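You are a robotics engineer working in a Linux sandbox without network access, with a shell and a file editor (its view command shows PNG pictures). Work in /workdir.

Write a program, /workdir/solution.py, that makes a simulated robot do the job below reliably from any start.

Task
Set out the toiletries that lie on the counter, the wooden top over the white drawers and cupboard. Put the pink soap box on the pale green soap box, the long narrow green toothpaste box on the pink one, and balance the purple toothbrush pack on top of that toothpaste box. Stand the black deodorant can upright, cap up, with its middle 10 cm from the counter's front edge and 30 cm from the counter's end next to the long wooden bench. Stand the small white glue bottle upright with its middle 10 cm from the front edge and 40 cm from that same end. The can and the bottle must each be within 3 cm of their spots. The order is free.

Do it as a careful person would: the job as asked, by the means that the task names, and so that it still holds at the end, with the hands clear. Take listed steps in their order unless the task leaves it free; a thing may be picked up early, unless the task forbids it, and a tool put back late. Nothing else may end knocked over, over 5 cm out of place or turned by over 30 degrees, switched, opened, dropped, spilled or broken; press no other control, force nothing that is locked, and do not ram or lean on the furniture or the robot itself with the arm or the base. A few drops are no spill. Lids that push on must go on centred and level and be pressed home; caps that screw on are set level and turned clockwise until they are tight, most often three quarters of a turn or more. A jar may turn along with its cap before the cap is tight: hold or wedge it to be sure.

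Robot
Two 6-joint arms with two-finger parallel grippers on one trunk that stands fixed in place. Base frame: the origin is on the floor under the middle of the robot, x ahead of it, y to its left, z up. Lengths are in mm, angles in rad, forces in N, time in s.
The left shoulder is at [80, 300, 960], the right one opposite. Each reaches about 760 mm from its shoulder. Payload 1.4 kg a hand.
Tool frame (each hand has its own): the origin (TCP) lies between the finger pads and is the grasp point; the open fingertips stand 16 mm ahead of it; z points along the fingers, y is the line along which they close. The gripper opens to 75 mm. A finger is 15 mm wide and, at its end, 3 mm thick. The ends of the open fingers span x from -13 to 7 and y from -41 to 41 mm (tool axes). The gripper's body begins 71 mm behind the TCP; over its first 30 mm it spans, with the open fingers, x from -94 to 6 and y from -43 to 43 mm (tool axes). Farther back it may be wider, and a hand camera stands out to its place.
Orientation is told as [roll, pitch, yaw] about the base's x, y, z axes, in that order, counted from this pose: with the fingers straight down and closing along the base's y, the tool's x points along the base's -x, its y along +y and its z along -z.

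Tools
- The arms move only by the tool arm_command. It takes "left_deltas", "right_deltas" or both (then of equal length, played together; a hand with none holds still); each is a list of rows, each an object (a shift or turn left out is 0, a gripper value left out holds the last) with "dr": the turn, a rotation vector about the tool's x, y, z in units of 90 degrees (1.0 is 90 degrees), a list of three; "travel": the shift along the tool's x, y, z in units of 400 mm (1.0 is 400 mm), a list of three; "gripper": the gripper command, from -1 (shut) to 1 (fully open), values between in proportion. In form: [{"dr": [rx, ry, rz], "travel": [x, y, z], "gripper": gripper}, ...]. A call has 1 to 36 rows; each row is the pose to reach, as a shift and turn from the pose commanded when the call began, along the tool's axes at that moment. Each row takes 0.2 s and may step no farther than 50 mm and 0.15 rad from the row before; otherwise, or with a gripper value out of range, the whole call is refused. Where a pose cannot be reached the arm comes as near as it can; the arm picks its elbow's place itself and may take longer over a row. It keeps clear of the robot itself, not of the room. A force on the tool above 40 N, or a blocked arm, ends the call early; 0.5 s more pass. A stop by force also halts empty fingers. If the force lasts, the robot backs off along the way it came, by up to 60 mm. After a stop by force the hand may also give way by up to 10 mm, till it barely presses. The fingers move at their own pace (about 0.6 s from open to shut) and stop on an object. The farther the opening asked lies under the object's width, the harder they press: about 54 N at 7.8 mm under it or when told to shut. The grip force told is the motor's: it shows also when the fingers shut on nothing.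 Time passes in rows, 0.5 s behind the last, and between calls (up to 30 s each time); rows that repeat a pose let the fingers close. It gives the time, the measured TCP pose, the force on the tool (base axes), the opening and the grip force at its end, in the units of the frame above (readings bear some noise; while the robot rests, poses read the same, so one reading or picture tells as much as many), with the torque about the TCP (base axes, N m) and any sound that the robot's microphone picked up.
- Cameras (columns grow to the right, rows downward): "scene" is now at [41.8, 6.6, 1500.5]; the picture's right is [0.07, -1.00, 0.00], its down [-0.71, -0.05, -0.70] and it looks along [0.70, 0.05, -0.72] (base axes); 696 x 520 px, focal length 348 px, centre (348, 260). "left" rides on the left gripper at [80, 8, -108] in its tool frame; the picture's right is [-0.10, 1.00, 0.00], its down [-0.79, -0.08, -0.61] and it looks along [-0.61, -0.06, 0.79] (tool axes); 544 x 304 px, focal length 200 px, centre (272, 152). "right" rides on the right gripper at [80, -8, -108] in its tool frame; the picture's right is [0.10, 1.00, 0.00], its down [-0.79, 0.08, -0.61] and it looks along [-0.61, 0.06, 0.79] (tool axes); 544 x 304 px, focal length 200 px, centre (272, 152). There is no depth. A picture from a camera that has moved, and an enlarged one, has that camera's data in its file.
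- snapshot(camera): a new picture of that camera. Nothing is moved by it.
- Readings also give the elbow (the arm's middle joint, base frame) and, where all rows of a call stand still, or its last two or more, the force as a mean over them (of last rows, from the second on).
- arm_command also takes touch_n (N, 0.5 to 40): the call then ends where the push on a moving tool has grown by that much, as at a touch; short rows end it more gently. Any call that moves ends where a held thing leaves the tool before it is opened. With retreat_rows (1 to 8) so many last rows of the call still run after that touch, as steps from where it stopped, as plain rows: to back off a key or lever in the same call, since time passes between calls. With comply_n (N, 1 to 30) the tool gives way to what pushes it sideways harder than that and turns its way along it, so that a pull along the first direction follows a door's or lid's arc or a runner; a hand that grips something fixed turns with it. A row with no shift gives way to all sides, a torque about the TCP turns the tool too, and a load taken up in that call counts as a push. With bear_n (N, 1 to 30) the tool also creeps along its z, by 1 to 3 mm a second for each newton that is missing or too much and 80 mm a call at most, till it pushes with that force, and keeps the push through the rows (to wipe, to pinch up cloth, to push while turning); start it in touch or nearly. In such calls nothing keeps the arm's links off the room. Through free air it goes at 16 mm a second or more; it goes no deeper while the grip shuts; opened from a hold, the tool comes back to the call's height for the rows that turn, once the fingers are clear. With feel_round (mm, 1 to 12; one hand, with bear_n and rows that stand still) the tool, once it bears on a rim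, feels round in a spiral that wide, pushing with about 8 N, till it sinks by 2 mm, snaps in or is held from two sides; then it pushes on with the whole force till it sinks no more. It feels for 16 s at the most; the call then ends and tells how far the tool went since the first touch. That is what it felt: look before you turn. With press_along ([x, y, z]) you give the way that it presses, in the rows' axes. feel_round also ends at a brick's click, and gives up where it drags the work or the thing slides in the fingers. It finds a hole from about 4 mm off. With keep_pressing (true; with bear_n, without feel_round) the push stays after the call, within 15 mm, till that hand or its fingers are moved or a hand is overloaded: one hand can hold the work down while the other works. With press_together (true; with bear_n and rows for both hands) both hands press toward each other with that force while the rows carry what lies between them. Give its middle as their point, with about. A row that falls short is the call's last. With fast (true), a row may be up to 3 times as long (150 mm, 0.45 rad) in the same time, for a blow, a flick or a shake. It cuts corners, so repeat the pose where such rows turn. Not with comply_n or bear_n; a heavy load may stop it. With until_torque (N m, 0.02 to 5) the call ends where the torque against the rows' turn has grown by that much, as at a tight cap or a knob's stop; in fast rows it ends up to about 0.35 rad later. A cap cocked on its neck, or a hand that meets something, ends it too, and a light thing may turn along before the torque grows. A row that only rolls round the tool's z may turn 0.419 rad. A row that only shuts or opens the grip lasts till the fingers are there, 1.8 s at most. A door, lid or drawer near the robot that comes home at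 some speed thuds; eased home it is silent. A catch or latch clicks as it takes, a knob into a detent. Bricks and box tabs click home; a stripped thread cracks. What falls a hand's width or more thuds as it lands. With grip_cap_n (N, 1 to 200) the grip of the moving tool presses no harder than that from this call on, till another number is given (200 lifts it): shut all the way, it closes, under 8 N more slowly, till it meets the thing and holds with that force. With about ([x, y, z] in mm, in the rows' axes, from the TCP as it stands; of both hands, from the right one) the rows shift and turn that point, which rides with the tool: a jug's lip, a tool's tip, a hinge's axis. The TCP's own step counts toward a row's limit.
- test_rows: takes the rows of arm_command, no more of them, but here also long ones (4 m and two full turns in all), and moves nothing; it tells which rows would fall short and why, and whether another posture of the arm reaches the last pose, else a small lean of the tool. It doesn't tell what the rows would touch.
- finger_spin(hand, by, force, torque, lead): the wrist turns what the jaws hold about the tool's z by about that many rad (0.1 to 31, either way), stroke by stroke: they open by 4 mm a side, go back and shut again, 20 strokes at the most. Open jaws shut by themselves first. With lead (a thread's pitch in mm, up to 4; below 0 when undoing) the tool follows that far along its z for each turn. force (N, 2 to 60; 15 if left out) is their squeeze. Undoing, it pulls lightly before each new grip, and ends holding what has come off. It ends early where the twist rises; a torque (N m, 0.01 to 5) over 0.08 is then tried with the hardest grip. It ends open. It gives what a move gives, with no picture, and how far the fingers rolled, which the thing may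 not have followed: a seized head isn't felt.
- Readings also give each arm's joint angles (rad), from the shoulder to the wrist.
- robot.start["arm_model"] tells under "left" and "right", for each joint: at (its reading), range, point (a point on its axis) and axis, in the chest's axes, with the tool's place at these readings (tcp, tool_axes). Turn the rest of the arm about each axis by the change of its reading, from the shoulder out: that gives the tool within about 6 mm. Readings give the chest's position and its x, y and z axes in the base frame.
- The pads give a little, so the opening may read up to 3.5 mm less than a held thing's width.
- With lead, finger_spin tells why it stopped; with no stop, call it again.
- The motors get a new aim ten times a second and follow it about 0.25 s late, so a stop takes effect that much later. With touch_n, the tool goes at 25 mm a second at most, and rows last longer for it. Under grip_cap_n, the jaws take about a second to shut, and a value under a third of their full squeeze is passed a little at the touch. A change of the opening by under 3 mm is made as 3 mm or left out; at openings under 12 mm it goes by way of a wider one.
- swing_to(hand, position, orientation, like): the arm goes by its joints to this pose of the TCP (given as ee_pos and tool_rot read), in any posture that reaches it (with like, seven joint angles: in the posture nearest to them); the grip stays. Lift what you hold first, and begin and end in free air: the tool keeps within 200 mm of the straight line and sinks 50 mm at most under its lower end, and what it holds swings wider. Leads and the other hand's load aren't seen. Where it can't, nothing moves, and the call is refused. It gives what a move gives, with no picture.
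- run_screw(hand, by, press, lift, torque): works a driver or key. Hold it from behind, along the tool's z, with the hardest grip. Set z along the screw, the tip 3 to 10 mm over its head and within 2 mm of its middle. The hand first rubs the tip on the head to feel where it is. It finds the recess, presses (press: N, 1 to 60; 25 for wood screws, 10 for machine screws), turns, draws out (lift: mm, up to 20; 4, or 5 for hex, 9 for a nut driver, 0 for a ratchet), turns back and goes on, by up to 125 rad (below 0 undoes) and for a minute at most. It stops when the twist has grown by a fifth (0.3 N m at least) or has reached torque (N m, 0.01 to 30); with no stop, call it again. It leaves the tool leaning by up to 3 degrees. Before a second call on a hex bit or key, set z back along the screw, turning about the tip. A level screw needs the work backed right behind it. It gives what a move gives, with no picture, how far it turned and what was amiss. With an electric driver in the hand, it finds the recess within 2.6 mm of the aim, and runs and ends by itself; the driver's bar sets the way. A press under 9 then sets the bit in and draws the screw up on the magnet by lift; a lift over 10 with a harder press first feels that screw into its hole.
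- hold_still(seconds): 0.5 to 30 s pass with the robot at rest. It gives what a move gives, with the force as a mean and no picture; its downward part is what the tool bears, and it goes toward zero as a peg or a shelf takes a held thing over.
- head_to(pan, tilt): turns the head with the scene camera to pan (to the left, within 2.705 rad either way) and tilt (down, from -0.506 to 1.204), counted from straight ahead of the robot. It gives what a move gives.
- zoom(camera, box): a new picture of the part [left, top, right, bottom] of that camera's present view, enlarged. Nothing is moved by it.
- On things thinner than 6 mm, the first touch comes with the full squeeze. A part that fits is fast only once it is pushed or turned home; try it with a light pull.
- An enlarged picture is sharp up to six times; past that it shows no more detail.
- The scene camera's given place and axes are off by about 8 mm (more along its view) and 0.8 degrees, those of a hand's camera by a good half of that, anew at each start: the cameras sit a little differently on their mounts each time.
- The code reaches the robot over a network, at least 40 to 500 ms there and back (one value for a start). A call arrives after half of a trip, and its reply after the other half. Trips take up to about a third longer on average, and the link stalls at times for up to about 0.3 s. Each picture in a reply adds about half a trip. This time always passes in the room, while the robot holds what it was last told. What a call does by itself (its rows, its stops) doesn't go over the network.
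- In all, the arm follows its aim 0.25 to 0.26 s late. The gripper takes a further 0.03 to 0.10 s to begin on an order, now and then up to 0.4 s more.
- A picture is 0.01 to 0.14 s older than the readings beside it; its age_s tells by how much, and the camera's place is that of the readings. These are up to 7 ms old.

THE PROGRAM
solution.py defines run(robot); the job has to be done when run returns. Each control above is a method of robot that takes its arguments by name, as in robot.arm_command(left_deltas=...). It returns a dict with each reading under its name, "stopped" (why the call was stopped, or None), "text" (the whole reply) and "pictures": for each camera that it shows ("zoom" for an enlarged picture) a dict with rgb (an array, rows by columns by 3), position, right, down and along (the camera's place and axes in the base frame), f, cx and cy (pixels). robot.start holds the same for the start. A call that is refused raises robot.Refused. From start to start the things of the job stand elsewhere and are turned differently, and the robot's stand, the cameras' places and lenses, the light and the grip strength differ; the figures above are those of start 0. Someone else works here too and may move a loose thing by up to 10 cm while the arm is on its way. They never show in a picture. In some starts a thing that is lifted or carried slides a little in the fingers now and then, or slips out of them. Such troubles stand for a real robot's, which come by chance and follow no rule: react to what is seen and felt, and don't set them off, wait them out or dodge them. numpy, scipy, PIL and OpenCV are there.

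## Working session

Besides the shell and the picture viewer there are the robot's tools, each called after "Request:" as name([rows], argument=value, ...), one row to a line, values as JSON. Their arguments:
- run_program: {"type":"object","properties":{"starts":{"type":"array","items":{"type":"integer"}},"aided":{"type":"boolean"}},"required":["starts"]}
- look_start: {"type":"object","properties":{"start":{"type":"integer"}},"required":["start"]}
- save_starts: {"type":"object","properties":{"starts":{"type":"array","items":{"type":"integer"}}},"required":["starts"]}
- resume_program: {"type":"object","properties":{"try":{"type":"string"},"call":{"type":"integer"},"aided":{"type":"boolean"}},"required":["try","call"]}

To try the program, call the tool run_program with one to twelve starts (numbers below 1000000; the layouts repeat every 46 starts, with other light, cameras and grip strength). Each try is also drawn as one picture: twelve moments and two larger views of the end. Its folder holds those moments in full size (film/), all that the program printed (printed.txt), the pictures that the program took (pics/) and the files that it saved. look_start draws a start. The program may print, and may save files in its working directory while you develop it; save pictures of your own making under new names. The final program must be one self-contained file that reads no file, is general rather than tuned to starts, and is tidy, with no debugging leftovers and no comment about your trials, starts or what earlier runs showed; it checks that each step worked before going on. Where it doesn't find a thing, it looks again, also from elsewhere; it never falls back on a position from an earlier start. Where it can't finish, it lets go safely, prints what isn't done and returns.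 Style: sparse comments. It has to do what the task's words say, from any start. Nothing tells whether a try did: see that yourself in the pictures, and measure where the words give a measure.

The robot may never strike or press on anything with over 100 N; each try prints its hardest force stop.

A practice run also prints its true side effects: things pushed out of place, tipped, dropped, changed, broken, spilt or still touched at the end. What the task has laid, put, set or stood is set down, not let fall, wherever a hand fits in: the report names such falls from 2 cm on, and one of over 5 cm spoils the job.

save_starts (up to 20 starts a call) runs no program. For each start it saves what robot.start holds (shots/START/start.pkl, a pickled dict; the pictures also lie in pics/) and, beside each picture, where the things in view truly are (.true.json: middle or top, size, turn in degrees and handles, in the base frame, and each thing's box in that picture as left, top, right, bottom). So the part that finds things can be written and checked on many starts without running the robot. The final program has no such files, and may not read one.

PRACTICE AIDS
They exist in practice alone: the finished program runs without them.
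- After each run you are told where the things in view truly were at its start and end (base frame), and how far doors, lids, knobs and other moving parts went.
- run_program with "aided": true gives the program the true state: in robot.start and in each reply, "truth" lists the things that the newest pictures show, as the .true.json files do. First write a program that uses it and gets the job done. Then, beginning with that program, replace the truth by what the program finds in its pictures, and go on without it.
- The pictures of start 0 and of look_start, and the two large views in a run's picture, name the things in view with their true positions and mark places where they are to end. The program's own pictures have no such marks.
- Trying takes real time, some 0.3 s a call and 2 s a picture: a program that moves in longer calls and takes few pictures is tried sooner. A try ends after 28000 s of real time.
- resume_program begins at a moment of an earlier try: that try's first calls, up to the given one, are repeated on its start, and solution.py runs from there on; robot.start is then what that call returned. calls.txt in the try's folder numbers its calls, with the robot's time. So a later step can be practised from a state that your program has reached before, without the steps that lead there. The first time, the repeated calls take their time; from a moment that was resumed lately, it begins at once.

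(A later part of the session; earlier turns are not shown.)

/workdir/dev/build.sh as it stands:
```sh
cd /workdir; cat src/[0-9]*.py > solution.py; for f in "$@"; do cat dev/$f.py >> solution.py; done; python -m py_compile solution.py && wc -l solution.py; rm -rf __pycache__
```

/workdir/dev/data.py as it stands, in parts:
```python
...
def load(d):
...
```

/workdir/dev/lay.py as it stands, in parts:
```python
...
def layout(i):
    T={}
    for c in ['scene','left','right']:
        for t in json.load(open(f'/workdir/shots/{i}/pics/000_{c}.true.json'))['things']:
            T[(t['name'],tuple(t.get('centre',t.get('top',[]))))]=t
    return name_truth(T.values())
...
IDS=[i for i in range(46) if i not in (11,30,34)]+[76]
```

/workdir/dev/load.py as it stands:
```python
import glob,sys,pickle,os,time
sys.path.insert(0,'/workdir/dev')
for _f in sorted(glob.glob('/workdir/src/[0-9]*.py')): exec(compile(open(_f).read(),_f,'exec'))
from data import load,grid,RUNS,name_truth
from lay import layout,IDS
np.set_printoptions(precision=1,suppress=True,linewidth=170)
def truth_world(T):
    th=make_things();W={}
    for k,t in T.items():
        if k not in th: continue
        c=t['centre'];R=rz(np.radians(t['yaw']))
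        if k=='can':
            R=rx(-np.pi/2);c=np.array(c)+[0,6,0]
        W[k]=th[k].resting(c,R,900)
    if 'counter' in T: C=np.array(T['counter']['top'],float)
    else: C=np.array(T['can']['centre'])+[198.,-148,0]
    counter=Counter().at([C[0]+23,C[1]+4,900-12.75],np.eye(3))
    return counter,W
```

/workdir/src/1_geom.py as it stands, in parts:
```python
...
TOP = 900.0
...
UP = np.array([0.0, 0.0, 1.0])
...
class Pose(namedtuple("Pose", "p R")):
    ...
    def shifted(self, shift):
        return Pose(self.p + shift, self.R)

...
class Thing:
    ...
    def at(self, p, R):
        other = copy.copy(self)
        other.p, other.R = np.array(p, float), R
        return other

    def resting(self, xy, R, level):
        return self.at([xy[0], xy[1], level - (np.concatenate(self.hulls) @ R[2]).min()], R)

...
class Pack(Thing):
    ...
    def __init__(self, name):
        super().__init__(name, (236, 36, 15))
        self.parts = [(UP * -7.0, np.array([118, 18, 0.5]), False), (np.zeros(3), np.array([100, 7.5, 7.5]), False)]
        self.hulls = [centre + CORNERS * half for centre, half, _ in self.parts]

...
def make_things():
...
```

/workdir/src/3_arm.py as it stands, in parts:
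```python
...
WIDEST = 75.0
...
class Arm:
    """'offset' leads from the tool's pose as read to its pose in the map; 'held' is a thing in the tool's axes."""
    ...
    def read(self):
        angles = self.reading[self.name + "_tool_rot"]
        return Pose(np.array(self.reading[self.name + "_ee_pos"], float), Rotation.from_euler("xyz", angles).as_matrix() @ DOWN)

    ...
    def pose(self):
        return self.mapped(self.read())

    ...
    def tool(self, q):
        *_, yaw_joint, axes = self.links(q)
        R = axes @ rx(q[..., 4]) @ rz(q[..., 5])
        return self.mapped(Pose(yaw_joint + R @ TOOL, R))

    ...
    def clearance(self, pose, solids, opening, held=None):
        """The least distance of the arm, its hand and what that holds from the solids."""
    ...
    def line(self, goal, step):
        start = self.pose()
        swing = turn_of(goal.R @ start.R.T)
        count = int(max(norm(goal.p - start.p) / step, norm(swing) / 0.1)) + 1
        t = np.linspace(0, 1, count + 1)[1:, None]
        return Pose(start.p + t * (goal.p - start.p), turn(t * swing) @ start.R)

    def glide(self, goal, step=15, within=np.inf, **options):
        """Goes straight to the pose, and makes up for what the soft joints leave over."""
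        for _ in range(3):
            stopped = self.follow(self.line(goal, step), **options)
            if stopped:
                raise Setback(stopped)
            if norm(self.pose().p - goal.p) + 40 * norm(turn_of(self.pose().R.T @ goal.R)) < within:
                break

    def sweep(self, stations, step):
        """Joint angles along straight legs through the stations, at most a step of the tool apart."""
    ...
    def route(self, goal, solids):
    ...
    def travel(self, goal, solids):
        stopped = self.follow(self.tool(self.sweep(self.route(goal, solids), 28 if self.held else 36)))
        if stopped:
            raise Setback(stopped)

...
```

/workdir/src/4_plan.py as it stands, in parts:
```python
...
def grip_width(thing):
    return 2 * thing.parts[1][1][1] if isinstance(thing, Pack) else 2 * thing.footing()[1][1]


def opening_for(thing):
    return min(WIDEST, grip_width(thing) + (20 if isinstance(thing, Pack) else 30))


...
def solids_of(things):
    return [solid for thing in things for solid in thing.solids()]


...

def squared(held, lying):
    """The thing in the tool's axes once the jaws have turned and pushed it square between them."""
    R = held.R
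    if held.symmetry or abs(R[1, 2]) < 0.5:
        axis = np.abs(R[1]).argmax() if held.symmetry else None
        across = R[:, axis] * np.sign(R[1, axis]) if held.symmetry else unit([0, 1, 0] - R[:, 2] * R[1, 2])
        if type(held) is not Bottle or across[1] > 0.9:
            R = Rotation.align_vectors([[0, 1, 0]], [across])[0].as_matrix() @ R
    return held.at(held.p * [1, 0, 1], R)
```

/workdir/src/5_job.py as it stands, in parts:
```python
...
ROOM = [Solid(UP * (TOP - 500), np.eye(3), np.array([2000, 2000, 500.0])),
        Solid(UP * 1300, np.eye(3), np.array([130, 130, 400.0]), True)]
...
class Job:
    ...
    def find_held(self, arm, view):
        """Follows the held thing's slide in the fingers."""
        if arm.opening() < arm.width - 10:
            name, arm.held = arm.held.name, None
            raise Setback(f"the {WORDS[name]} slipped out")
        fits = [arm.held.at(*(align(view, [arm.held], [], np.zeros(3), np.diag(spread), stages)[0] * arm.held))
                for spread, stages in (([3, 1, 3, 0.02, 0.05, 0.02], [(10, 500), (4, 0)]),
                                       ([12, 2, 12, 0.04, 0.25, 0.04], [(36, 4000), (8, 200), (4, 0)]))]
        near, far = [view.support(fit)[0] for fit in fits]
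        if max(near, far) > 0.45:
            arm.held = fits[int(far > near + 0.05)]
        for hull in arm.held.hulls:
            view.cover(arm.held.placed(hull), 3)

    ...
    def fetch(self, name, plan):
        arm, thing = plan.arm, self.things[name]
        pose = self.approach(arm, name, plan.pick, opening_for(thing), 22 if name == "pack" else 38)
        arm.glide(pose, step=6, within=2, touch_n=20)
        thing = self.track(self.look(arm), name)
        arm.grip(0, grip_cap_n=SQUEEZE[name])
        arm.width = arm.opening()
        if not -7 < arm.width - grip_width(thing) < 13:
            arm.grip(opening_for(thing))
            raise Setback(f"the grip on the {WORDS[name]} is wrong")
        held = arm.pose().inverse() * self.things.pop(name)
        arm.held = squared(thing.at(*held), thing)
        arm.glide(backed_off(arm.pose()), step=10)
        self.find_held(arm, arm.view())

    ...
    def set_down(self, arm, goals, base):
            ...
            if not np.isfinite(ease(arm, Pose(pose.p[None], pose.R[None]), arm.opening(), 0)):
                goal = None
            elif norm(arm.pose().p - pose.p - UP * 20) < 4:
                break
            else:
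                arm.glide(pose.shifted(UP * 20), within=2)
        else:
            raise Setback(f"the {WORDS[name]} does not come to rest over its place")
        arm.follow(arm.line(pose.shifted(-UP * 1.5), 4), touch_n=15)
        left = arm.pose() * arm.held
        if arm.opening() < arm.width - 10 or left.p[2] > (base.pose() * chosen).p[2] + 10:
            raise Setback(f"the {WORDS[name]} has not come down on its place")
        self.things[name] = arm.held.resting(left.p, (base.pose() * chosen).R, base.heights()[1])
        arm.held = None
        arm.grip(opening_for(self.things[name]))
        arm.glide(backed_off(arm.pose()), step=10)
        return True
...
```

Request:
run_program(starts=[13])

```text
start 13: the program ran to its end; ended at 170 s after 88 calls; force stops 0; side effects: none; picture: runs/014_start13/film.png
truly, at the start (base frame, mm): soap box middle [428.0, 64.0, 915.0], turned -20.0 degrees; soap box middle [389.0, -152.0, 915.0], turned -110.0 degrees; toothpaste box middle [497.0, -325.0, 917.0], turned 90.0 degrees; toothbrush pack middle [613.0, -159.0, 907.0], turned 59.0 degrees; deodorant can middle [420.0, 228.0, 924.0], turned 180.0 degrees; counter top [618.0, 80.0, 900.0], turned 90.0 degrees; glue cap middle [536.0, 291.0, 993.0], turned 173.0 degrees; orange juice bottle middle [530.0, 410.0, 1016.0], turned -100.0 degrees; top drawer unit drawer middle [577.0, 380.0, 781.0], slid to 0.0 (shut 0.0, open 475.0); drink can middle [490.0, 510.0, 957.0], turned -100.0 degrees; lid middle [530.0, 410.0, 1129.0], turned -100.0 degrees; second drawer unit drawer middle [577.0, 380.0, 637.0], slid to 0.0 (shut 0.0, open 475.0); right stock cupboard door middle [377.0, -269.0, 511.0], turned to 0.0 degrees (shut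 0.0, open 108.0); left stock cupboard door middle [377.0, 29.0, 511.0], turned to 0.0 degrees (shut 0.0, open 108.0)
truly, at the end (base frame, mm): soap box middle [428.0, 64.0, 915.0], turned -20.0 degrees; soap box middle [389.0, -152.0, 915.0], turned -110.0 degrees; toothpaste box middle [497.0, -325.0, 917.0], turned 90.0 degrees; toothbrush pack middle [613.0, -159.0, 907.0], turned 59.0 degrees; deodorant can middle [420.0, 228.0, 924.0], turned 180.0 degrees; counter top [618.0, 80.0, 900.0], turned 90.0 degrees; glue bottle middle [536.0, 291.0, 944.0], turned 173.0 degrees; drink can middle [490.0, 510.0, 957.0], turned -100.0 degrees; deodorant cap middle [420.0, 278.0, 924.0], turned 180.0 degrees; lid middle [530.0, 410.0, 1129.0], turned -100.0 degrees; orange juice bottle middle [530.0, 410.0, 1016.0], turned -100.0 degrees
truly, parts that move: top drawer unit drawer slides from 0 (shut) to 475 (open) mm: 0 at the start, 0 to 0 on the way, 0 at the end; second drawer unit drawer slides from 0 (shut) to 475 (open) mm: 0 at the start, 0 to 0 on the way, 0 at the end; right stock cupboard door turns from 0 (shut) to 108 (open) degrees: 0 at the start, 0 to 0 on the way, 0 at the end; left stock cupboard door turns from 0 (shut) to 108 (open) degrees: 0 at the start, 0 to 0 on the way, 0 at the end
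[ 582.1 -356.3 1027.7]
[ 330.9  201.  1019.4]
('right', 'c15', 30) [2.2 4.5 1.8 5.1] [ 0.8 -2.5 -0.7 -4.6] [0.1 0.3 0.2 0.7] 2.0
('right', 'c15', 4) [3.  8.4 1.3 1.1] [-1.7  2.1  0.5  1. ] [0.3 0.8 0.3 0.1] 1.0
('right', 'c6', 30) [1.8 1.8 1.4 1.5] [ 1.5 -1.7  0.3  1.3] [0.5 0.2 0.4 0.5] 5.0
('right', 'c6', 4) [2.  2.3 1.8 1.9] [-0.1  0.4  0.7  0.8] [0.2 0.5 0.4 0.1] 1.0
('right', 'c2', 30) [2.1 5.  2.2 2.8] [ 1.4 -2.7  0.7  1.3] [0.2 0.8 0.3 0.6] 15.0
('right', 'c2', 4) [1.6 1.6 0.9 1.9] [ 0.7  0.  -0.7 -0.4] [0.5 0.3 0.4 0.4] 2.0
('right', 'e1x1.5', 30) [1.  2.7 2.  5.5] [ 0.9 -2.1  0.1 -3.2] [0.3 0.5 0.5 0.9] 7.0
('right', 'e1x1.5', 4) [3.3 5.3 2.1 2.7] [-2.4  0.   1.6  1.9] [0.2 0.5 0.2 0.3] 3.0
('right', 'e.3x1.25', 30) [3.6 3.7 1.9 1.8] [-2.5 -3.3  0.3  1.2] [0.2 0.3 0.3 0.3] 15.0
('right', 'e.3x1.25', 4) [1.8 2.4 1.1 0.8] [-0.3 -1.3  0.6 -0.5] [0.2 0.3 0.3 0.2] 7.0
('left', 'c15', 30) [3.3 1.1 2.9 1.1] [-0.2 -0.9 -1.1 -1. ] [0.4 0.2 0.7 0.2] 2.0
('left', 'c15', 4) [3.6 1.9 1.  0.8] [-2.5  0.8  0.7  0.7] [0.5 0.2 0.1 0.3] 1.0
('left', 'c6', 30) [0.4 2.4 1.9 1.5] [ 0.3 -1.2  0.4 -0.7] [0.2 0.3 0.1 0.4] 5.0
('left', 'c6', 4) [3.5 2.5 2.5 1.1] [-2.3 -2.2 -1.8 -0. ] [0.9 0.3 0.5 0.2] 1.0
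('left', 'c2', 30) [1.5 1.4 1.  1.4] [ 0.7 -0.9  0.3 -1. ] [0.6 0.3 0.3 0.3] 15.0
('left', 'c2', 4) [3.9 0.9 0.4 0.7] [-2.4  0.7 -0.4 -0.2] [0.6 0.2 0.2 0.2] 2.0
('left', 'e1x1.5', 30) [1.2 3.  1.4 1.3] [-0.2 -2.2 -1.2 -1.2] [0.4 0.5 0.1 0.2] 7.0
('left', 'e1x1.5', 4) [2.3 0.8 0.8 0.8] [-1.8 -0.3  0.2 -0.8] [0.4 0.3 0.1 0.1] 3.0
('left', 'e.3x1.25', 30) [1.7 3.6 0.4 1.6] [ 1.4 -2.8  0.2 -0.9] [0.2 0.4 0.5 0.2] 15.0
('left', 'e.3x1.25', 4) [2.9 1.4 1.2 1.3] [-1.3 -1.4 -0.9  0.6] [0.6 0.5 0.1 0.2] 7.0
```

```bash
cd /workdir && export OMP_NUM_THREADS=1 OPENBLAS_NUM_THREADS=1 && sed -i 's/self.sweep(self.route(goal, solids), 28 if self.held else 36)/self.sweep(self.route(goal, solids), 26)/; s/norm(swing) \/ 0.1)) + 1/norm(swing) \/ 0.08)) + 1/' src/3_arm.py && cat dev/lay.py | head -30 && cat > dev/p2.py <<'E'
exec(open('/workdir/dev/load.py').read())
for i in IDS:
    st=pickle.load(open(f'/workdir/shots/{i}/start.pkl','rb'))
    class R: start=st
    c,W=truth_world(layout(i));th=make_things()
    for k,d in (('juice',(-88,330)),('drink',(-128,430))):
        if k not in W: W[k]=th[k].resting(c.p[:2]-[23,4]+d,np.eye(3),900)
    o=[]
    for n in ('left','right'):
        a=Arm(R,n);h=a.pose();p0=h.p.copy()
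        if h.p[2]<TOP+100: h=h.shifted([-10,0,TOP+115-h.p[2]])
        a.pose=lambda h=h:h
        P=a.tool(a.sweep(a.route(a.parked,ROOM),12));cl=a.clearance(P,solids_of(W.values()),75)
        o.append(f'{p0.astype(int)} {cl[0]:.0f} {cl.min():.0f}')
    print(i,int(c.p[0]-304),*o,end=' || ' if i%2==0 else '\n')
E
python dev/p2.py
```

```text
import pickle,json,os,numpy as np
def layout(i):
    T={}
    for c in ['scene','left','right']:
        for t in json.load(open(f'/workdir/shots/{i}/pics/000_{c}.true.json'))['things']:
            T[(t['name'],tuple(t.get('centre',t.get('top',[]))))]=t
    return name_truth(T.values())
def name_truth(L):
    o={}
    soaps=sorted([t for t in L if t['name']=='soap box'],key=lambda t:-t['centre'][1])
    if len(soaps)==2: o['pink'],o['green']=soaps
    for t in L:
        k={'toothpaste box':'paste','toothbrush pack':'pack','deodorant can':'can','deodorant cap':'cap','glue bottle':'glue','orange juice bottle':'juice','drink can':'drink','counter':'counter'}.get(t['name'])
        if k:o[k]=t
    return o
IDS=[i for i in range(46) if i not in (11,30,34)]+[76]
0 337 [ 306  301 1032] 60 60 [ 237 -461 1033] 60 60 || 1 387 [307 300 884] 60 60 [ 306 -300  884] 60 60
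2 437 [397 303 887] 60 60 [ 397 -300  885] 60 60 || 3 437 [397 301 887] 60 60 [ 400 -299  887] 60 60
4 487 [396 300 886] 60 60 [ 398 -299  885] 60 60 || 5 387 [308 301 885] 60 60 [ 306 -303  884] 60 60
6 337 [302 245 886] 60 60 [ 298 -244  884] 60 60 || 7 387 [309 302 885] 60 60 [ 307 -298  884] 60 60
8 387 [306 302 884] 60 60 [ 299 -244  884] 60 60 || 9 437 [398 299 884] 60 60 [ 306 -299  883] 60 60
10 437 [397 297 886] 60 60 [ 397 -298  885] 60 60 || 12 437 [397 298 884] 60 60 [ 302 -300  884] 60 60 || 13 337 [299 246 886] 60 60 [ 292 -377  884] 60 60
14 387 [306 299 885] 60 60 [ 306 -302  884] 60 60 || 15 387 [306 299 885] 60 60 [ 306 -301  884] 60 60
16 387 [306 298 884] 60 60 [ 305 -300  884] 60 60 || 17 387 [306 301 884] 60 60 [ 304 -298  884] 60 60
18 487 [397 297 885] 60 60 [ 398 -299  884] 60 60 || 19 387 [308 300 885] 60 60 [ 296 -247  884] 60 60
20 387 [306 300 884] 60 60 [ 306 -298  884] 60 60 || 21 387 [305 301 884] 60 60 [ 304 -302  884] 60 60
22 387 [303 300 886] 60 60 [ 302 -298  884] 60 60 || 23 387 [303 300 885] 60 60 [ 299 -245  884] 60 60
24 437 [398 303 886] 60 60 [ 398 -300  885] 60 60 || 25 387 [301 302 888] 60 60 [ 306 -297  884] 60 60
26 437 [400 300 888] 60 60 [ 306 -298  884] 60 60 || 27 387 [302 297 888] 60 60 [ 306 -302  884] 60 60
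28 387 [306 303 885] 60 60 [ 299 -244  884] 60 60 || 29 387 [305 300 885] 60 60 [ 305 -298  884] 60 60
31 437 [396 303 884] 60 60 [ 305 -300  884] 60 60
32 387 [304 300 884] 60 60 [ 292 -377  884] 60 60 || 33 387 [305 301 884] 60 60 [ 306 -300  884] 60 60
35 437 [398 299 886] 60 60 [ 396 -302  885] 60 60
36 387 [304 300 884] 60 60 [ 307 -301  885] 60 60 || 37 387 [306 298 884] 60 60 [ 308 -302  884] 60 60
38 437 [393 299 889] 60 60 [ 306 -298  884] 60 60 || 39 437 [398 299 885] 60 60 [ 306 -300  884] 60 60
40 387 [306 299 884] 60 60 [ 305 -302  884] 60 60 || 41 387 [305 301 884] 60 60 [ 306 -300  884] 60 60
42 387 [307 298 884] 60 60 [ 307 -302  884] 60 60 || 43 437 [394 300 890] 60 60 [ 397 -299  885] 60 60
44 387 [305 297 884] 60 60 [ 305 -302  884] 60 60 || 45 387 [306 299 885] 60 60 [ 306 -302  884] 60 60
76 437 [399 300 886] 60 60 [ 398 -301  885] 60 60 || 
```

```bash
cd /workdir && python - <<'E'
def sub(f,a,b,n=1):
    s=open(f).read(); assert a in s,(f,a); open(f,'w').write(s.replace(a,b))
sub('src/1_geom.py','np.array([100, 7.5, 7.5])','np.array([92, 10, 7.5])')
sub('src/4_plan.py','return min(WIDEST, grip_width(thing) + (20 if isinstance(thing, Pack) else 30))','return min(WIDEST, grip_width(thing) + 30)')
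sub('src/4_plan.py','def squared(held, lying):','def squared(held):')
sub('src/5_job.py','squared(thing.at(*held), thing)','squared(thing.at(*held))')
sub('src/5_job.py','([3, 1, 3, 0.02, 0.05, 0.02], [(10, 500), (4, 0)])','([3, 2.5, 3, 0.02, 0.05, 0.02], [(12, 800), (4, 0)])')
sub('src/5_job.py','[12, 2, 12, 0.04, 0.25, 0.04]','[12, 3, 12, 0.04, 0.25, 0.04]')
sub('src/5_job.py','pose.shifted(-UP * 1.5), 4)','pose.shifted(-UP * 2.5), 5)')
sub('src/3_arm.py','def glide(self, goal, step=15,','def glide(self, goal, step=8,')
E
sh dev/build.sh hooks
```

```text
1371 solution.py
```

Request:
run_program(starts=[1,2,4,22])

```text
start 1: the program ran to its end; ended at 339 s after 204 calls; force stops 0; side effects: none; picture: runs/015_start1/film.png
truly, at the start (base frame, mm): soap box middle [457.0, 60.0, 915.0], turned -154.0 degrees; soap box middle [489.0, -106.0, 915.0], turned -81.0 degrees; toothpaste box middle [507.0, -308.0, 917.0], turned -68.0 degrees; toothbrush pack middle [716.0, -249.0, 907.0], turned -51.0 degrees; deodorant can middle [470.0, 278.0, 924.0], turned 180.0 degrees; counter top [668.0, 130.0, 900.0], turned 90.0 degrees; glue bottle middle [573.0, 226.0, 944.0], turned -97.0 degrees; deodorant cap middle [470.0, 328.0, 924.0], turned 180.0 degrees; glue cap middle [573.0, 226.0, 993.0], turned -97.0 degrees; orange juice bottle middle [580.0, 460.0, 1016.0], turned -100.0 degrees; drink can middle [540.0, 560.0, 957.0], turned -100.0 degrees; top drawer unit drawer middle [627.0, 430.0, 781.0], slid to 0.0 (shut 0.0, open 475.0); right stock cupboard door middle [427.0, -219.0, 511.0], turned to 0.0 degrees (shut 0.0, open 108.0); lid middle [580.0, 460.0, 1129.0], turned -100.0 degrees; second drawer unit drawer middle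 [627.0, 430.0, 637.0], slid to 0.0 (shut 0.0, open 475.0)
truly, at the end (base frame, mm): soap box middle [490.0, -107.0, 946.0], turned 98.0 degrees; soap box middle [489.0, -106.0, 915.0], turned -81.0 degrees; toothpaste box middle [484.0, -108.0, 979.0], turned 63.0 degrees; toothbrush pack middle [643.0, -268.0, 907.0], turned -39.0 degrees; deodorant can middle [489.0, 338.0, 958.0], turned 172.0 degrees; counter top [668.0, 130.0, 900.0], turned 90.0 degrees; glue bottle middle [492.0, 237.0, 944.0], turned -91.0 degrees; deodorant cap middle [489.0, 338.0, 1008.0], turned 172.0 degrees; drink can middle [540.0, 560.0, 957.0], turned -100.0 degrees; orange juice bottle middle [580.0, 460.0, 1016.0], turned -100.0 degrees; lid middle [580.0, 460.0, 1129.0], turned -100.0 degrees; glue cap middle [492.0, 237.0, 993.0], turned -91.0 degrees
truly, parts that move: top drawer unit drawer slides from 0 (shut) to 475 (open) mm: 0 at the start, 0 to 0 on the way, 0 at the end; right stock cupboard door turns from 0 (shut) to 108 (open) degrees: 0 at the start, 0 to 0 on the way, 0 at the end; second drawer unit drawer slides from 0 (shut) to 475 (open) mm: 0 at the start, 0 to 0 on the way, 0 at the end; left stock cupboard door turns from 0 (shut) to 108 (open) degrees: 0 at the start, 0 to 0 on the way, 0 at the end; light switch rocker turns from -7 (shut) to 7 (open) degrees: 7 at the start, 7 to 7 on the way, 7 at the end
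.2  0.1 -0.1  0.1] counter:1.00/56 pack:0.98/55
[140] look r d [-0.1  0.1 -0.4 -0.   0.1  0.1] counter:1.00/55 pack:1.00/56
[142]   follow 14 {'bear_n': 3} left [-21.5  -3.5  20.2] F [-7.6 -0.3 -1.7] [6.8 1.1 2.4]
[147] survey green:0.89 juice:0.53 drink:0.60 pink:0.61 can:0.94 glue:0.69 paste:0.42[ 1.3 -1.8  0. ] pack:0.88[74.8 31.5  0. ]  
[147] DRAG pack right tilt 34 q [ 2 51 51 41 -1 88] [40.6  8.7 22.7] [-74.5 -29.2  -0. ]
[148]   grip 0.0 31.7
[150] look r d [-0.1 -1.8  0.8 -0.2 -0.2  0.1] counter:1.00/67 pack:0.99/55
[154] look r d [ 0.1  2.1 -0.4  0.2  0.   0.2] counter:0.98/52 pack:0.96/64
[156]   follow 11 {'bear_n': 3} left [-11.6  -1.1  21.8] F [-14.2  -0.6  -2.9] [11.2  1.2  0.4]
[161] survey green:0.89 juice:0.53 drink:0.59 pink:0.59 can:0.94 glue:0.69 paste:0.41 pack:0.87[61. 30.  0.]  
[161] DRAG pack right tilt 36 q [ 2 52 48 41 -3 74] [41.8  8.9 23.3] [-72.4 -33.9  -0. ]
[162]   grip 0.0 32.2
[164] look r d [ 0.7 -2.   1.5 -0.2 -0.1 -0.3] counter:1.00/72 pack:0.95/47
[168] look r d [-0.3 -0.3 -1.5  0.1  0.3 -0. ] counter:1.00/66 pack:0.89/50
[172] look r d [ 0.3 -0.   0.3  0.  -0.1 -0. ] counter:1.00/65 pack:0.89/49
[174]   follow 10 {'bear_n': 3} left [-10.6  -3.2  21.6] F [-8.6 -1.  -0.8] [8.2 0.9 1.3]
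[179] survey green:0.89 juice:0.53 drink:0.56 pink:0.59 can:0.94 glue:0.69 paste:0.41 pack:0.87[57.7 27.4  0. ]  
Trying again: no way forward
[180] survey green:0.89 juice:0.53 drink:0.58 pink:0.60 can:0.93 glue:0.69 paste:0.38 pack:0.87  
[180] DRAG pack right tilt 34 q [ 2 49 53 41  0 89] [38.1  8.5 22.8] [-75.1 -27.7  -0. ]
[181]   grip 0.0 32.0
[183] look r d [-0.5 -0.5  0.3 -0.  -0.1  0.2] counter:1.00/66 pack:1.00/56
[187] look r d [-0.7  2.6 -0.4  0.1  0.1  0.1] counter:1.00/49 pack:0.95/66
[189] look r d [-0.  -0.7 -0.3  0.1 -0.1  0. ] counter:0.97/53 pack:0.96/64
[191]   follow 10 {'bear_n': 3} left [-19.9  -2.8   5.5] F [-13.9   0.2  -2.5] [8.  1.2 3. ]
[195] survey green:0.89 juice:0.53 drink:0.59 pink:0.61 can:0.94 glue:0.69 paste:0.41 pack:0.34[-4.2 -3.7  0. ]  
Trying again: no way forward
[196] survey green:0.89 juice:0.53 drink:0.59 pink:0.58 can:0.93 glue:0.69 paste:0.42 pack:0.31  
[196] FETCH pack right cost 8.6 tilt 47 lean 3 q [ 6 55 43 44 34 42] [-28.3   0.2  13.8]
[200] look r d [-6.7 -4.3  0.3 -0.2 -0.   0.4] counter:1.00/84 pack:0.58/35
[204] look r d [ 1.1  0.8  1.4  0.1 -0.   0.3] counter:1.00/82 pack:0.48/44
Trying again: the toothbrush pack is no longer where it was
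Not done: ['pack']
calls 204 real 338

start 2: the program ran to its end; ended at 384 s after 197 calls; force stops 0; side effects: toothpaste tipped; toothpaste on the floor; toothpaste was dropped, not set down; picture: runs/015_start2/film.png
truly, at the start (base frame, mm): soap box middle [495.0, -30.0, 915.0], turned -169.0 degrees; soap box middle [521.0, -161.0, 915.0], turned -158.0 degrees; toothpaste box middle [558.0, -288.0, 917.0], turned 21.0 degrees; toothbrush pack middle [732.0, -244.0, 907.0], turned -60.0 degrees; deodorant can middle [520.0, 228.0, 924.0], turned 180.0 degrees; glue bottle middle [662.0, 80.0, 944.0], turned -50.0 degrees; deodorant cap middle [520.0, 278.0, 924.0], turned 180.0 degrees; orange juice bottle middle [630.0, 410.0, 1016.0], turned -100.0 degrees; drink can middle [590.0, 510.0, 957.0], turned -100.0 degrees; top drawer unit drawer middle [677.0, 380.0, 781.0], slid to 0.0 (shut 0.0, open 475.0); lid middle [630.0, 410.0, 1129.0], turned -100.0 degrees; glue cap middle [662.0, 80.0, 993.0], turned -50.0 degrees; second drawer unit drawer middle [677.0, 380.0, 637.0], slid to 0.0 (shut 0.0, open 475.0); right stock cupboard door middle [477.0, -269.0, 511.0], turned to 0.0 degrees (shut 0.0, open 108.0)
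truly, at the end (base frame, mm): soap box middle [535.0, -158.0, 946.0], turned -157.0 degrees; soap box middle [521.0, -161.0, 915.0], turned -158.0 degrees; toothbrush pack middle [730.0, -245.0, 907.0], turned -59.0 degrees; deodorant can middle [541.0, 290.0, 958.0], turned 163.0 degrees; counter top [718.0, 80.0, 900.0], turned 90.0 degrees; glue bottle middle [536.0, 181.0, 944.0], turned 29.0 degrees; deodorant cap middle [541.0, 290.0, 1008.0], turned 163.0 degrees; drink can middle [590.0, 510.0, 957.0], turned -100.0 degrees
truly, parts that move: top drawer unit drawer slides from 0 (shut) to 475 (open) mm: 0 at the start, 0 to 0 on the way, 0 at the end; second drawer unit drawer slides from 0 (shut) to 475 (open) mm: 0 at the start, 0 to 0 on the way, 0 at the end; right stock cupboard door turns from 0 (shut) to 108 (open) degrees: 0 at the start, 0 to 0 on the way, 0 at the end; left stock cupboard door turns from 0 (shut) to 108 (open) degrees: 0 at the start, 0 to 0 on the way, 0 at the end; light switch rocker turns from -7 (shut) to 7 (open) degrees: 7 at the start, 7 to 7 on the way, 7 at the end
.48 can:0.92 glue:0.88 paste:0.94 pack:0.91[135.6  76.1   0. ]  
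[135] DRAG pack right tilt 47 q [  7  54  48  27  -5 -57] [13.4 10.  23.5] [-141.2  -94.6   -0. ]
[136]   grip 0.0 30.6
[138] look r d [-1.   0.6  2.4  0.2 -0.3  0.4] counter:1.00/29 green:0.76/22 pink:1.00/31 paste:1.00/39 pack:1.00/37
[142] look r d [ 1.  -0.6 -1.9 -0.1  0.1  0.1] counter:1.00/37 green:1.00/14 pack:1.00/47
[144] look r d [-0.2 -0.4  0.5  0.   0.1 -0.3] counter:1.00/35 green:0.94/19 pink:0.69/13 pack:1.00/43
[146]   follow 22 {'bear_n': 3} left [-33.1 -18.7  25.5] F [-11.6  -2.2  -2.2] [6.9 2.3 2.7]
[151] survey green:0.94 juice:0.53 drink:0.63 pink:0.50 can:0.93 glue:0.88 paste:0.91 pack:0.91[110.9  79.4   0. ]  
[151] DRAG pack right tilt 42 q [ 1 55 48 32  3 95] [-2.3 10.4 21.7] [-144.   -90.3   -0. ]
[152]   grip 0.0 30.4
[154] look r d [-5.2 -3.2  1.   1.2  0.3  0.8] counter:1.00/54 pack:1.00/26
[158] look r d [-1.  -0.4 -1.  -0.2  0.3  0. ] counter:1.00/34 pack:0.98/54
[162] look r d [ 1.4  0.8  0.3  0.  -0.2  0.1] counter:1.00/34 pack:1.00/53
[165] look r d [-0.2  0.1 -0.6  0.1  0.3 -0. ] counter:1.00/34 pack:0.93/54
[167]   follow 22 {'bear_n': 3} left [-27.4 -14.8  28.9] F [-12.5   0.3  -2.3] [7.3 2.2 2.5]
[172] survey green:0.94 juice:0.53 drink:0.63 pink:0.46 can:0.92 glue:0.77 paste:0.94 pack:0.91[115.9  75.4   0. ]  
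[172] DRAG pack right tilt 37 q [ 6 54 45 39  5 94] [49.6  9.7 22.4] [-137.6  -99.8   -0. ]
[173]   grip 0.0 30.6
[175] look r d [ 0.  -1.   1.2 -0.1 -0.4 -0.2] counter:1.00/58 pack:0.89/47
[179] look r d [ 0.1 -1.2 -0.8 -0.   0.4 -0.4] counter:1.00/38 paste:0.97/32 pack:0.76/54
[183] look r d [ 0.4 -1.1  0.9  0.1 -0.2  0.1] counter:1.00/37 paste:1.00/21 pack:0.93/53
[187] look r d [-0.2 -0.1 -0.8  0.   0.3 -0.1] counter:1.00/39 paste:1.00/27 pack:0.92/52
[189]   follow 22 {'bear_n': 3} left [-11.4 -16.2  20.6] F [-13.   -1.5  -2.8] [ 3.8 -0.2  6.1]
[194] survey green:0.97 juice:0.56 drink:0.62 pink:0.86[9.  4.3 0. ] can:0.92 glue:0.74 pack:0.92[119.8  84.7   0. ] MISSING ['paste']
Trying again: no way forward
[195] survey green:0.97 juice:0.53 drink:0.62 pink:0.79 can:0.93 glue:0.88 pack:0.92 MISSING ['paste']
Trying again: no way forward
[196] survey green:0.97 juice:0.55 drink:0.63 pink:0.80 can:0.93 glue:0.81 pack:0.92 MISSING ['paste']
Trying again: no way forward
[197] survey green:0.97 juice:0.53 drink:0.63 pink:0.81 can:0.93 glue:0.85 pack:0.92 MISSING ['paste']
Trying again: no way forward
Not done: ['paste', 'pack']
calls 197 real 373

start 4: the program ran to its end; ended at 180 s after 103 calls; force stops 0; side effects: glue is still touched; picture: runs/015_start4/film.png
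truly, at the start (base frame, mm): soap box middle [530.0, -7.0, 915.0], turned 84.0 degrees; soap box middle [574.0, -119.0, 915.0], turned 10.0 degrees; toothpaste box middle [615.0, -285.0, 917.0], turned 109.0 degrees; toothbrush pack middle [832.0, -212.0, 907.0], turned 59.0 degrees; deodorant can middle [570.0, 278.0, 924.0], turned 180.0 degrees; counter top [768.0, 130.0, 900.0], turned 90.0 degrees; glue bottle middle [694.0, 297.0, 944.0], turned 61.0 degrees; deodorant cap middle [570.0, 328.0, 924.0], turned 180.0 degrees; glue cap middle [694.0, 297.0, 993.0], turned 61.0 degrees; orange juice bottle middle [680.0, 460.0, 1016.0], turned -100.0 degrees; drink can middle [640.0, 560.0, 957.0], turned -100.0 degrees; top drawer unit drawer middle [727.0, 430.0, 781.0], slid to 0.0 (shut 0.0, open 475.0); right stock cupboard door middle [527.0, -219.0, 511.0], turned to 0.0 degrees (shut 0.0, open 108.0); lid middle [680.0, 460.0, 1129.0], turned -100.0 degrees; second drawer unit drawer middle [727.0, 430.0, 637.0], slid to 0.0 (shut 0.0, open 475.0)
truly, at the end (base frame, mm): soap box middle [575.0, -118.0, 946.0], turned 9.0 degrees; soap box middle [574.0, -119.0, 915.0], turned 10.0 degrees; toothpaste box middle [615.0, -285.0, 917.0], turned 109.0 degrees; toothbrush pack middle [832.0, -212.0, 907.0], turned 59.0 degrees; deodorant can middle [590.0, 339.0, 958.0], turned 175.0 degrees; counter top [768.0, 130.0, 900.0], turned 90.0 degrees; glue bottle middle [151.0, 506.0, 1087.0], turned 76.0 degrees; glue cap middle [158.0, 524.0, 1132.0], turned 76.0 degrees
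truly, parts that move: top drawer unit drawer slides from 0 (shut) to 475 (open) mm: 0 at the start, 0 to 0 on the way, 0 at the end; right stock cupboard door turns from 0 (shut) to 108 (open) degrees: 0 at the start, 0 to 0 on the way, 0 at the end; second drawer unit drawer slides from 0 (shut) to 475 (open) mm: 0 at the start, 0 to 0 on the way, 0 at the end; left stock cupboard door turns from 0 (shut) to 108 (open) degrees: 0 at the start, 0 to 0 on the way, 0 at the end
p 47.8 39.5
[65] held can moved [ 0.8  0.  -1.1] [-0.  -0.2 -0.1] [ 1. 60.] w 47.8
[67] held can moved [ 0.1 -0.  -0.2] [ 0. -0.  0.] [ 1. 61.] w 47.8
[67] look l d [-2.8  0.  -2.9 -0.5  1.9  0.7] counter:1.00/36 glue:0.84/57
[70] held can moved [-0.1  0.1 -0.2] [-0.  -0.2 -0.1] [ 1. 60.] w 47.6
[70] look l d [-0.5 -0.4 -0.9  0.2  0.3  0. ] counter:0.99/37 glue:0.88/66
[71]   follow 5 {'touch_n': 15} left [-0.1 -0.9 -6.9] F [12.  -3.9 -1.9] [-0.2 -0.4  1.1]
[76] survey green:0.94 glue:0.89 paste:0.91 pack:0.86 juice:0.49 drink:0.56 pink:0.95 can:0.92  
[76] FETCH glue left cost 3.4 tilt 57 lean 0 q [ -7  57  41  33 -36 -29] [-3.8  1.7 -8.8]
[80] look l d [-2.3 -1.3  5.9  1.1 -1.1 -2.8] counter:1.00/46 glue:0.94/65 can:1.00/50
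[84] look l d [-0.1  1.2 -0.4  0.   0.  -0. ] counter:1.00/44 glue:0.90/67 can:0.95/53
[87] look l d [-0.1  0.7 -0.9 -0.   0.1  0.1] counter:1.00/44 glue:0.92/67 can:0.94/53
[88]   follow 7 {'touch_n': 20} left [ 0.5 -2.9 -0.9] F [-6.3  1.  -2.1] [-1.2 -0.8  1.7]
[89]   follow 1 {'touch_n': 20} left [-0.   1.3  0.6] F [-1.2 -0.8  1.7] [-9.1  2.7 -0.7]
[90] look l d [ 0.9 -0.8  0.3 -0.1  0.   0.2] counter:1.00/44 glue:0.98/56 can:1.00/55
[91]   grip 30.4 12.8
[93] held glue moved [-1.3 -0.9  0.4] [-0.2  0.4  0.3] [ 0.9 23. ] w 30.4
Trying again: there is no place for the glue bottle
[96] survey green:0.94 paste:0.90 pack:0.86 juice:0.50 drink:0.56 pink:0.94 can:0.93  
Trying again: there is no place for the glue bottle
[97] survey green:0.94 paste:0.91 pack:0.86 juice:0.47 drink:0.56 pink:0.94 can:0.93  
Trying again: there is no place for the glue bottle
[98] survey green:0.93 paste:0.91 pack:0.86 juice:0.46 drink:0.55 pink:0.94 can:0.92  
Trying again: there is no place for the glue bottle
[99] survey green:0.94 paste:0.91 pack:0.86 juice:0.48 drink:0.55 pink:0.94 can:0.93  
Trying again: there is no place for the glue bottle
[100] survey green:0.94 paste:0.91 pack:0.86 juice:0.47 drink:0.58 pink:0.94 can:0.93  
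Trying again: there is no place for the glue bottle
[101] survey green:0.94 paste:0.91 pack:0.86 juice:0.49 drink:0.54 pink:0.93 can:0.92  
Trying again: there is no place for the glue bottle
[102] survey green:0.94 paste:0.91 pack:0.86 juice:0.48 drink:0.54 pink:0.94 can:0.93  
Trying again: there is no place for the glue bottle
[103] survey green:0.94 paste:0.91 pack:0.86 juice:0.48 drink:0.55 pink:0.94 can:0.93  
Trying again: there is no place for the glue bottle
Not done: ['glue', 'paste', 'pack']
calls 103 real 187

start 22: the program ran to its end; ended at 303 s after 163 calls; force stops 0; side effects: toothpaste tipped; picture: runs/015_start22/film.png
truly, at the start (base frame, mm): soap box middle [477.0, 21.0, 915.0], turned -62.0 degrees; soap box middle [453.0, -186.0, 915.0], turned -13.0 degrees; toothpaste box middle [631.0, -274.0, 917.0], turned 82.0 degrees; toothbrush pack middle [717.0, -201.0, 907.0], turned -89.0 degrees; deodorant can middle [470.0, 278.0, 924.0], turned 180.0 degrees; counter top [668.0, 130.0, 900.0], turned 90.0 degrees; glue bottle middle [582.0, 183.0, 944.0], turned -105.0 degrees; deodorant cap middle [470.0, 328.0, 924.0], turned 180.0 degrees; glue cap middle [582.0, 183.0, 993.0], turned -105.0 degrees; orange juice bottle middle [580.0, 460.0, 1016.0], turned -100.0 degrees; drink can middle [540.0, 560.0, 957.0], turned -100.0 degrees; top drawer unit drawer middle [627.0, 430.0, 781.0], slid to 0.0 (shut 0.0, open 475.0); right stock cupboard door middle [427.0, -219.0, 511.0], turned to 0.0 degrees (shut 0.0, open 108.0); lid middle [580.0, 460.0, 1129.0], turned -100.0 degrees; second drawer unit drawer middle [627.0, 430.0, 637.0], slid to 0.0 (shut 0.0, open 475.0)
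truly, at the end (base frame, mm): soap box middle [451.0, -185.0, 946.0], turned -29.0 degrees; soap box middle [453.0, -186.0, 915.0], turned -14.0 degrees; toothpaste box middle [585.0, -270.0, 920.0], turned 79.0 degrees; toothbrush pack middle [717.0, -201.0, 907.0], turned -89.0 degrees; deodorant can middle [490.0, 339.0, 958.0], turned 174.0 degrees; counter top [668.0, 130.0, 900.0], turned 90.0 degrees; glue bottle middle [488.0, 237.0, 944.0], turned -116.0 degrees; deodorant cap middle [490.0, 339.0, 1008.0], turned 174.0 degrees; drink can middle [540.0, 560.0, 957.0], turned -100.0 degrees; lid middle [580.0, 460.0, 1129.0], turned -100.0 degrees; orange juice bottle middle [580.0, 460.0, 1016.0], turned -100.0 degrees
truly, parts that move: top drawer unit drawer slides from 0 (shut) to 475 (open) mm: 0 at the start, 0 to 0 on the way, 0 at the end; right stock cupboard door turns from 0 (shut) to 108 (open) degrees: 0 at the start, 0 to 0 on the way, 0 at the end; second drawer unit drawer slides from 0 (shut) to 475 (open) mm: 0 at the start, 0 to 0 on the way, 0 at the end; left stock cupboard door turns from 0 (shut) to 108 (open) degrees: 0 at the start, 0 to 0 on the way, 0 at the end
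/47 pink:0.94/29 can:1.00/7 glue:0.87/13
Trying again: the toothpaste box is no longer where it was
[135] survey green:0.87 paste:0.43 pack:0.91 juice:0.59 drink:0.58 pink:0.94 can:0.91 glue:0.77  
[135] FETCH paste right cost 7.7 tilt 42 lean -8 q [ -5  44  58  67 -40 -83] [ 1.9  0.6 11.2]
[138] look r d [-0.1  0.1 -0.2 -0.  -0.  -0.1] counter:1.00/62 green:0.94/40 paste:0.08/73 pack:1.00/46 pink:0.98/33 can:1.00/7 glue:0.78/14
Trying again: the toothpaste box is no longer where it was
[140] survey green:0.84 paste:0.42 pack:0.91 juice:0.59 drink:0.57 pink:0.94 can:0.90 glue:0.81  
[140] FETCH paste right cost 8.2 tilt 45 lean -8 q [ -5  45  59  66 -44 -83] [10.6  0.5 10.7]
[143] look r d [-0.5  0.2 -0.   0.  -0.  -0. ] counter:1.00/62 green:0.91/43 paste:0.09/68 pack:0.98/50 pink:0.92/37 can:1.00/7 glue:0.75/13
Trying again: the toothpaste box is no longer where it was
[145] survey green:0.89 paste:0.42 pack:0.91 juice:0.58 drink:0.54 pink:0.96 can:0.92 glue:0.83  
[145] FETCH paste right cost 8.3 tilt 41 lean -9 q [ -4  44  59  66 -39 -82] [ 7.   0.6 11.6]
[148] look r d [ 0.2 -0.1  0.3  0.  -0.  -0. ] counter:1.00/62 green:0.94/41 paste:0.09/72 pack:1.00/47 pink:0.98/34 can:1.00/7 glue:0.85/13
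Trying again: the toothpaste box is no longer where it was
[150] survey green:0.81 paste:0.41 pack:0.91 juice:0.59 drink:0.59 pink:0.94 can:0.90 glue:0.82  
[150] FETCH paste right cost 7.7 tilt 44 lean -8 q [ -6  45  58  67 -43 -83] [ 3.4  0.5 10.7]
[153] look r d [-0.3  0.3 -0.3 -0.1  0.1  0. ] counter:1.00/63 green:0.94/41 paste:0.07/76 pack:0.98/46 pink:0.90/34 can:1.00/7 glue:0.77/13
Trying again: the toothpaste box is no longer where it was
[155] survey green:0.89 paste:0.45 pack:0.91 juice:0.59 drink:0.59 pink:0.94 can:0.90 glue:0.85  
[155] FETCH paste right cost 8.0 tilt 50 lean -8 q [ -7  45  59  66 -49 -84] [9.  0.5 9.9]
[158] look r d [-0.3 -0.2 -0.4 -0.1 -0.  -0. ] counter:1.00/63 green:0.94/43 paste:0.16/77 pack:0.94/50 pink:0.97/37 can:1.00/6 glue:0.85/11
Trying again: the toothpaste box is no longer where it was
[160] survey green:0.89 paste:0.42 pack:0.91 juice:0.57 drink:0.59 pink:0.94 can:0.90 glue:0.79  
[160] FETCH paste right cost 8.5 tilt 44 lean -8 q [ -5  44  58  65 -42 -82] [11.5  0.5 11. ]
[163] look r d [ 0.6  0.2  0.2  0.2 -0.  -0. ] counter:1.00/61 green:0.91/42 paste:0.09/70 pack:1.00/49 pink:0.95/36 can:1.00/7 glue:0.82/13
Trying again: the toothpaste box is no longer where it was
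Not done: ['paste', 'pack']
calls 163 real 298
```

View /workdir/runs/015_start2/film.png

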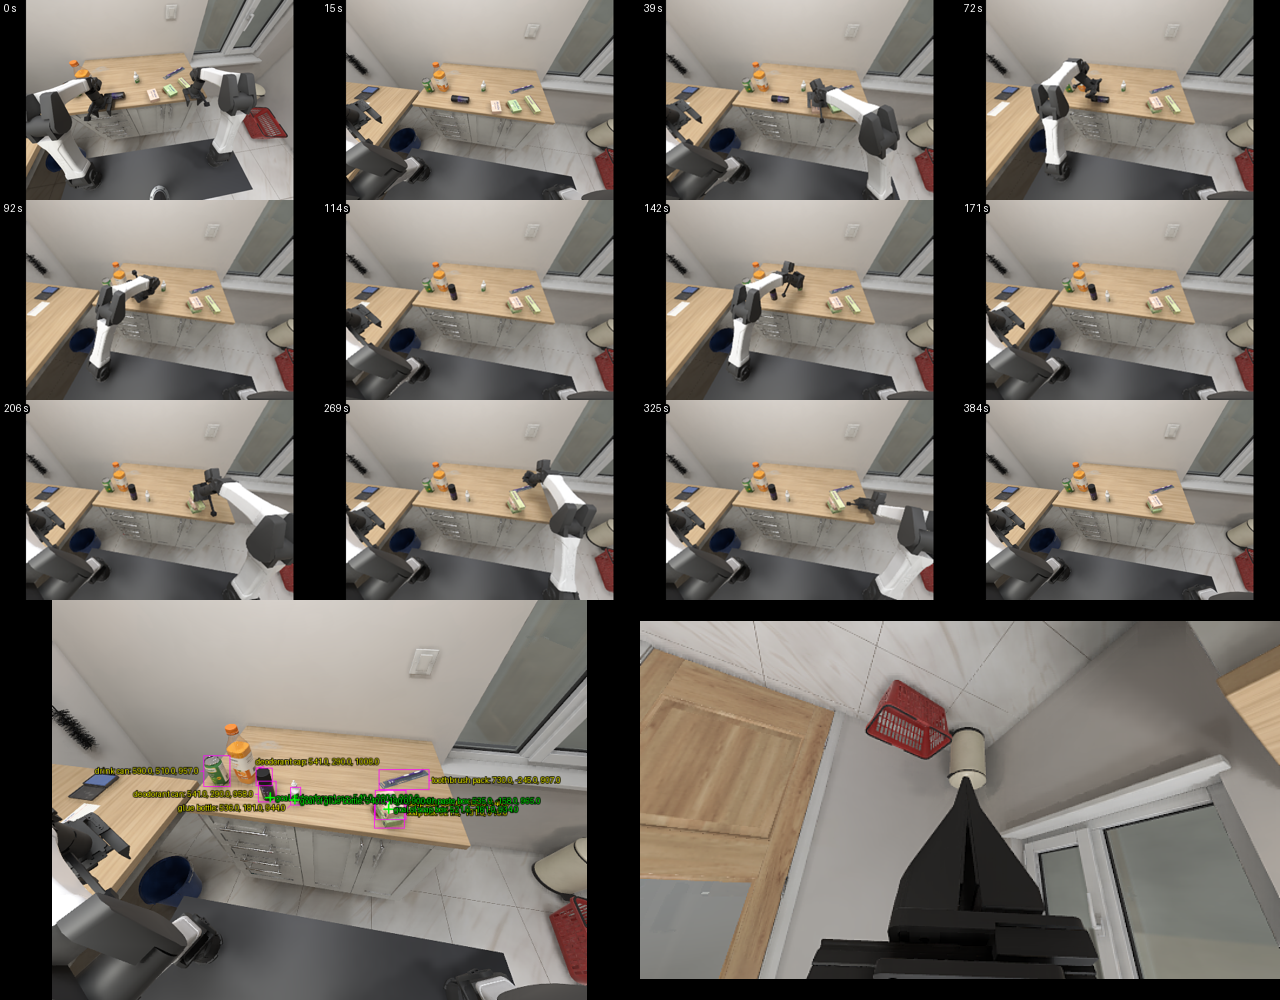

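```bash
cd /workdir && grep -n -i "DRAG\|bear_n\|Trying\|FETCH" runs/015_start22/printed.txt | cut -c1-170 | head -12; python - <<'E'
import pickle
L=pickle.load(open('runs/015_start1/log.pkl','rb'))
for i in (140,141,142,189,190): print(i+1,L[i][0],L[i][1],L[i][2]['right_ee_pos'],L[i][2]['time_s']); 
print(L[141][2]['text'][:900])
E
```

```text
2:[18] FETCH pink left cost 6.8 tilt 50 lean 0 q [-27  23  99  11  26  24] [10.   0.   6.1]
17:Trying again: the pink soap box has not come down on its place
24:Trying again: the left arm fell short
26:[57] FETCH can left cost 7.0 tilt 29 lean 9 q [ 5 27 82 66 27 96] [-4.9  0.7  6.3]
40:[81] FETCH glue left cost 1.8 tilt 59 lean 0 q [-23  34  79  24 -44 -36] [-3.2  2.9 -7.8]
57:[115] DRAG paste right tilt 30 q [-4 44 56 49 -3 73] [-8.   7.1 33.2] [-79.9  -2.8  -0. ]
62:[126]   follow 11 {'bear_n': 3} left [-5.  -3.2 22.5] F [-7.1 -0.2 -1.4] [3.8 0.1 0.4]
64:[130] FETCH paste right cost 7.5 tilt 42 lean -8 q [ -6  45  58  67 -41 -85] [-2.6  0.5 11. ]
66:Trying again: the toothpaste box is no longer where it was
68:[135] FETCH paste right cost 7.7 tilt 42 lean -8 q [ -5  44  58  67 -40 -83] [ 1.9  0.6 11.2]
70:Trying again: the toothpaste box is no longer where it was
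72:[140] FETCH paste right cost 8.2 tilt 45 lean -8 q [ -5  45  59  66 -44 -83] [10.6  0.5 10.7]
141 arm_command {} [681.0, -219.6, 937.6] 220.6
142 arm_command {'bear_n': 3, 'press_along': [0.0614855176287697, -0.5843268854344709, 0.8091857772355937]} [598.9, -253.1, 917.4] 224.0
143 arm_command {} [580.3, -254.2, 920.7] 225.6
190 arm_command {} [671.1, -225.2, 937.5] 308.6
191 arm_command {'bear_n': 3, 'press_along': [-0.0008469849184724149, -0.5542901799268649, 0.8323230617093288]} [615.9, -250.1, 932.0] 311.1
time_s: 224.0
left_ee_pos: [160.6, 532.4, 1068.4]
left_tool_rot: [-0.007, -0.547, 1.16]
left_wrist_force: [-0.7, -0.5, -0.2]
left_ft_torque: [-0.02, -0.01, -0.03]
left_gripper_width: 61.7
left_gripper_force: 0.0
left_joint angles: [-1.168, -0.349, 0.0, 1.803, 1.141, 1.56, -0.005]
left_elbow: [33.1, 234.9, 1208.0]
right_ee_pos: [598.9, -253.1, 917.4]
right_tool_rot: [0.761, -0.056, -1.434]
right_wrist_force: [6.8, 1.1, 2.4]
right_ft_torque: [0.01, -0.03, -0.05]
right_gripper_width: 0.0
right_gripper_force: 31.9
right_joint angles: [-0.012, 0.501, 0.0, 1.707, 0.173, 1.51, 1.424]
right_elbow: [207.0, -301.9, 1191.9]
right joints allow a turn about the tool's z of: [0.524, -3.491]
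chest position: [-0.1, -0.0, 959.9]
chest axes: [[1.0, 0.0, 0.0], [0.0, 1.0, 0.0], [0.0, 0.0, 1.0]]
head pan, tilt: [0.15, 0.852]
```

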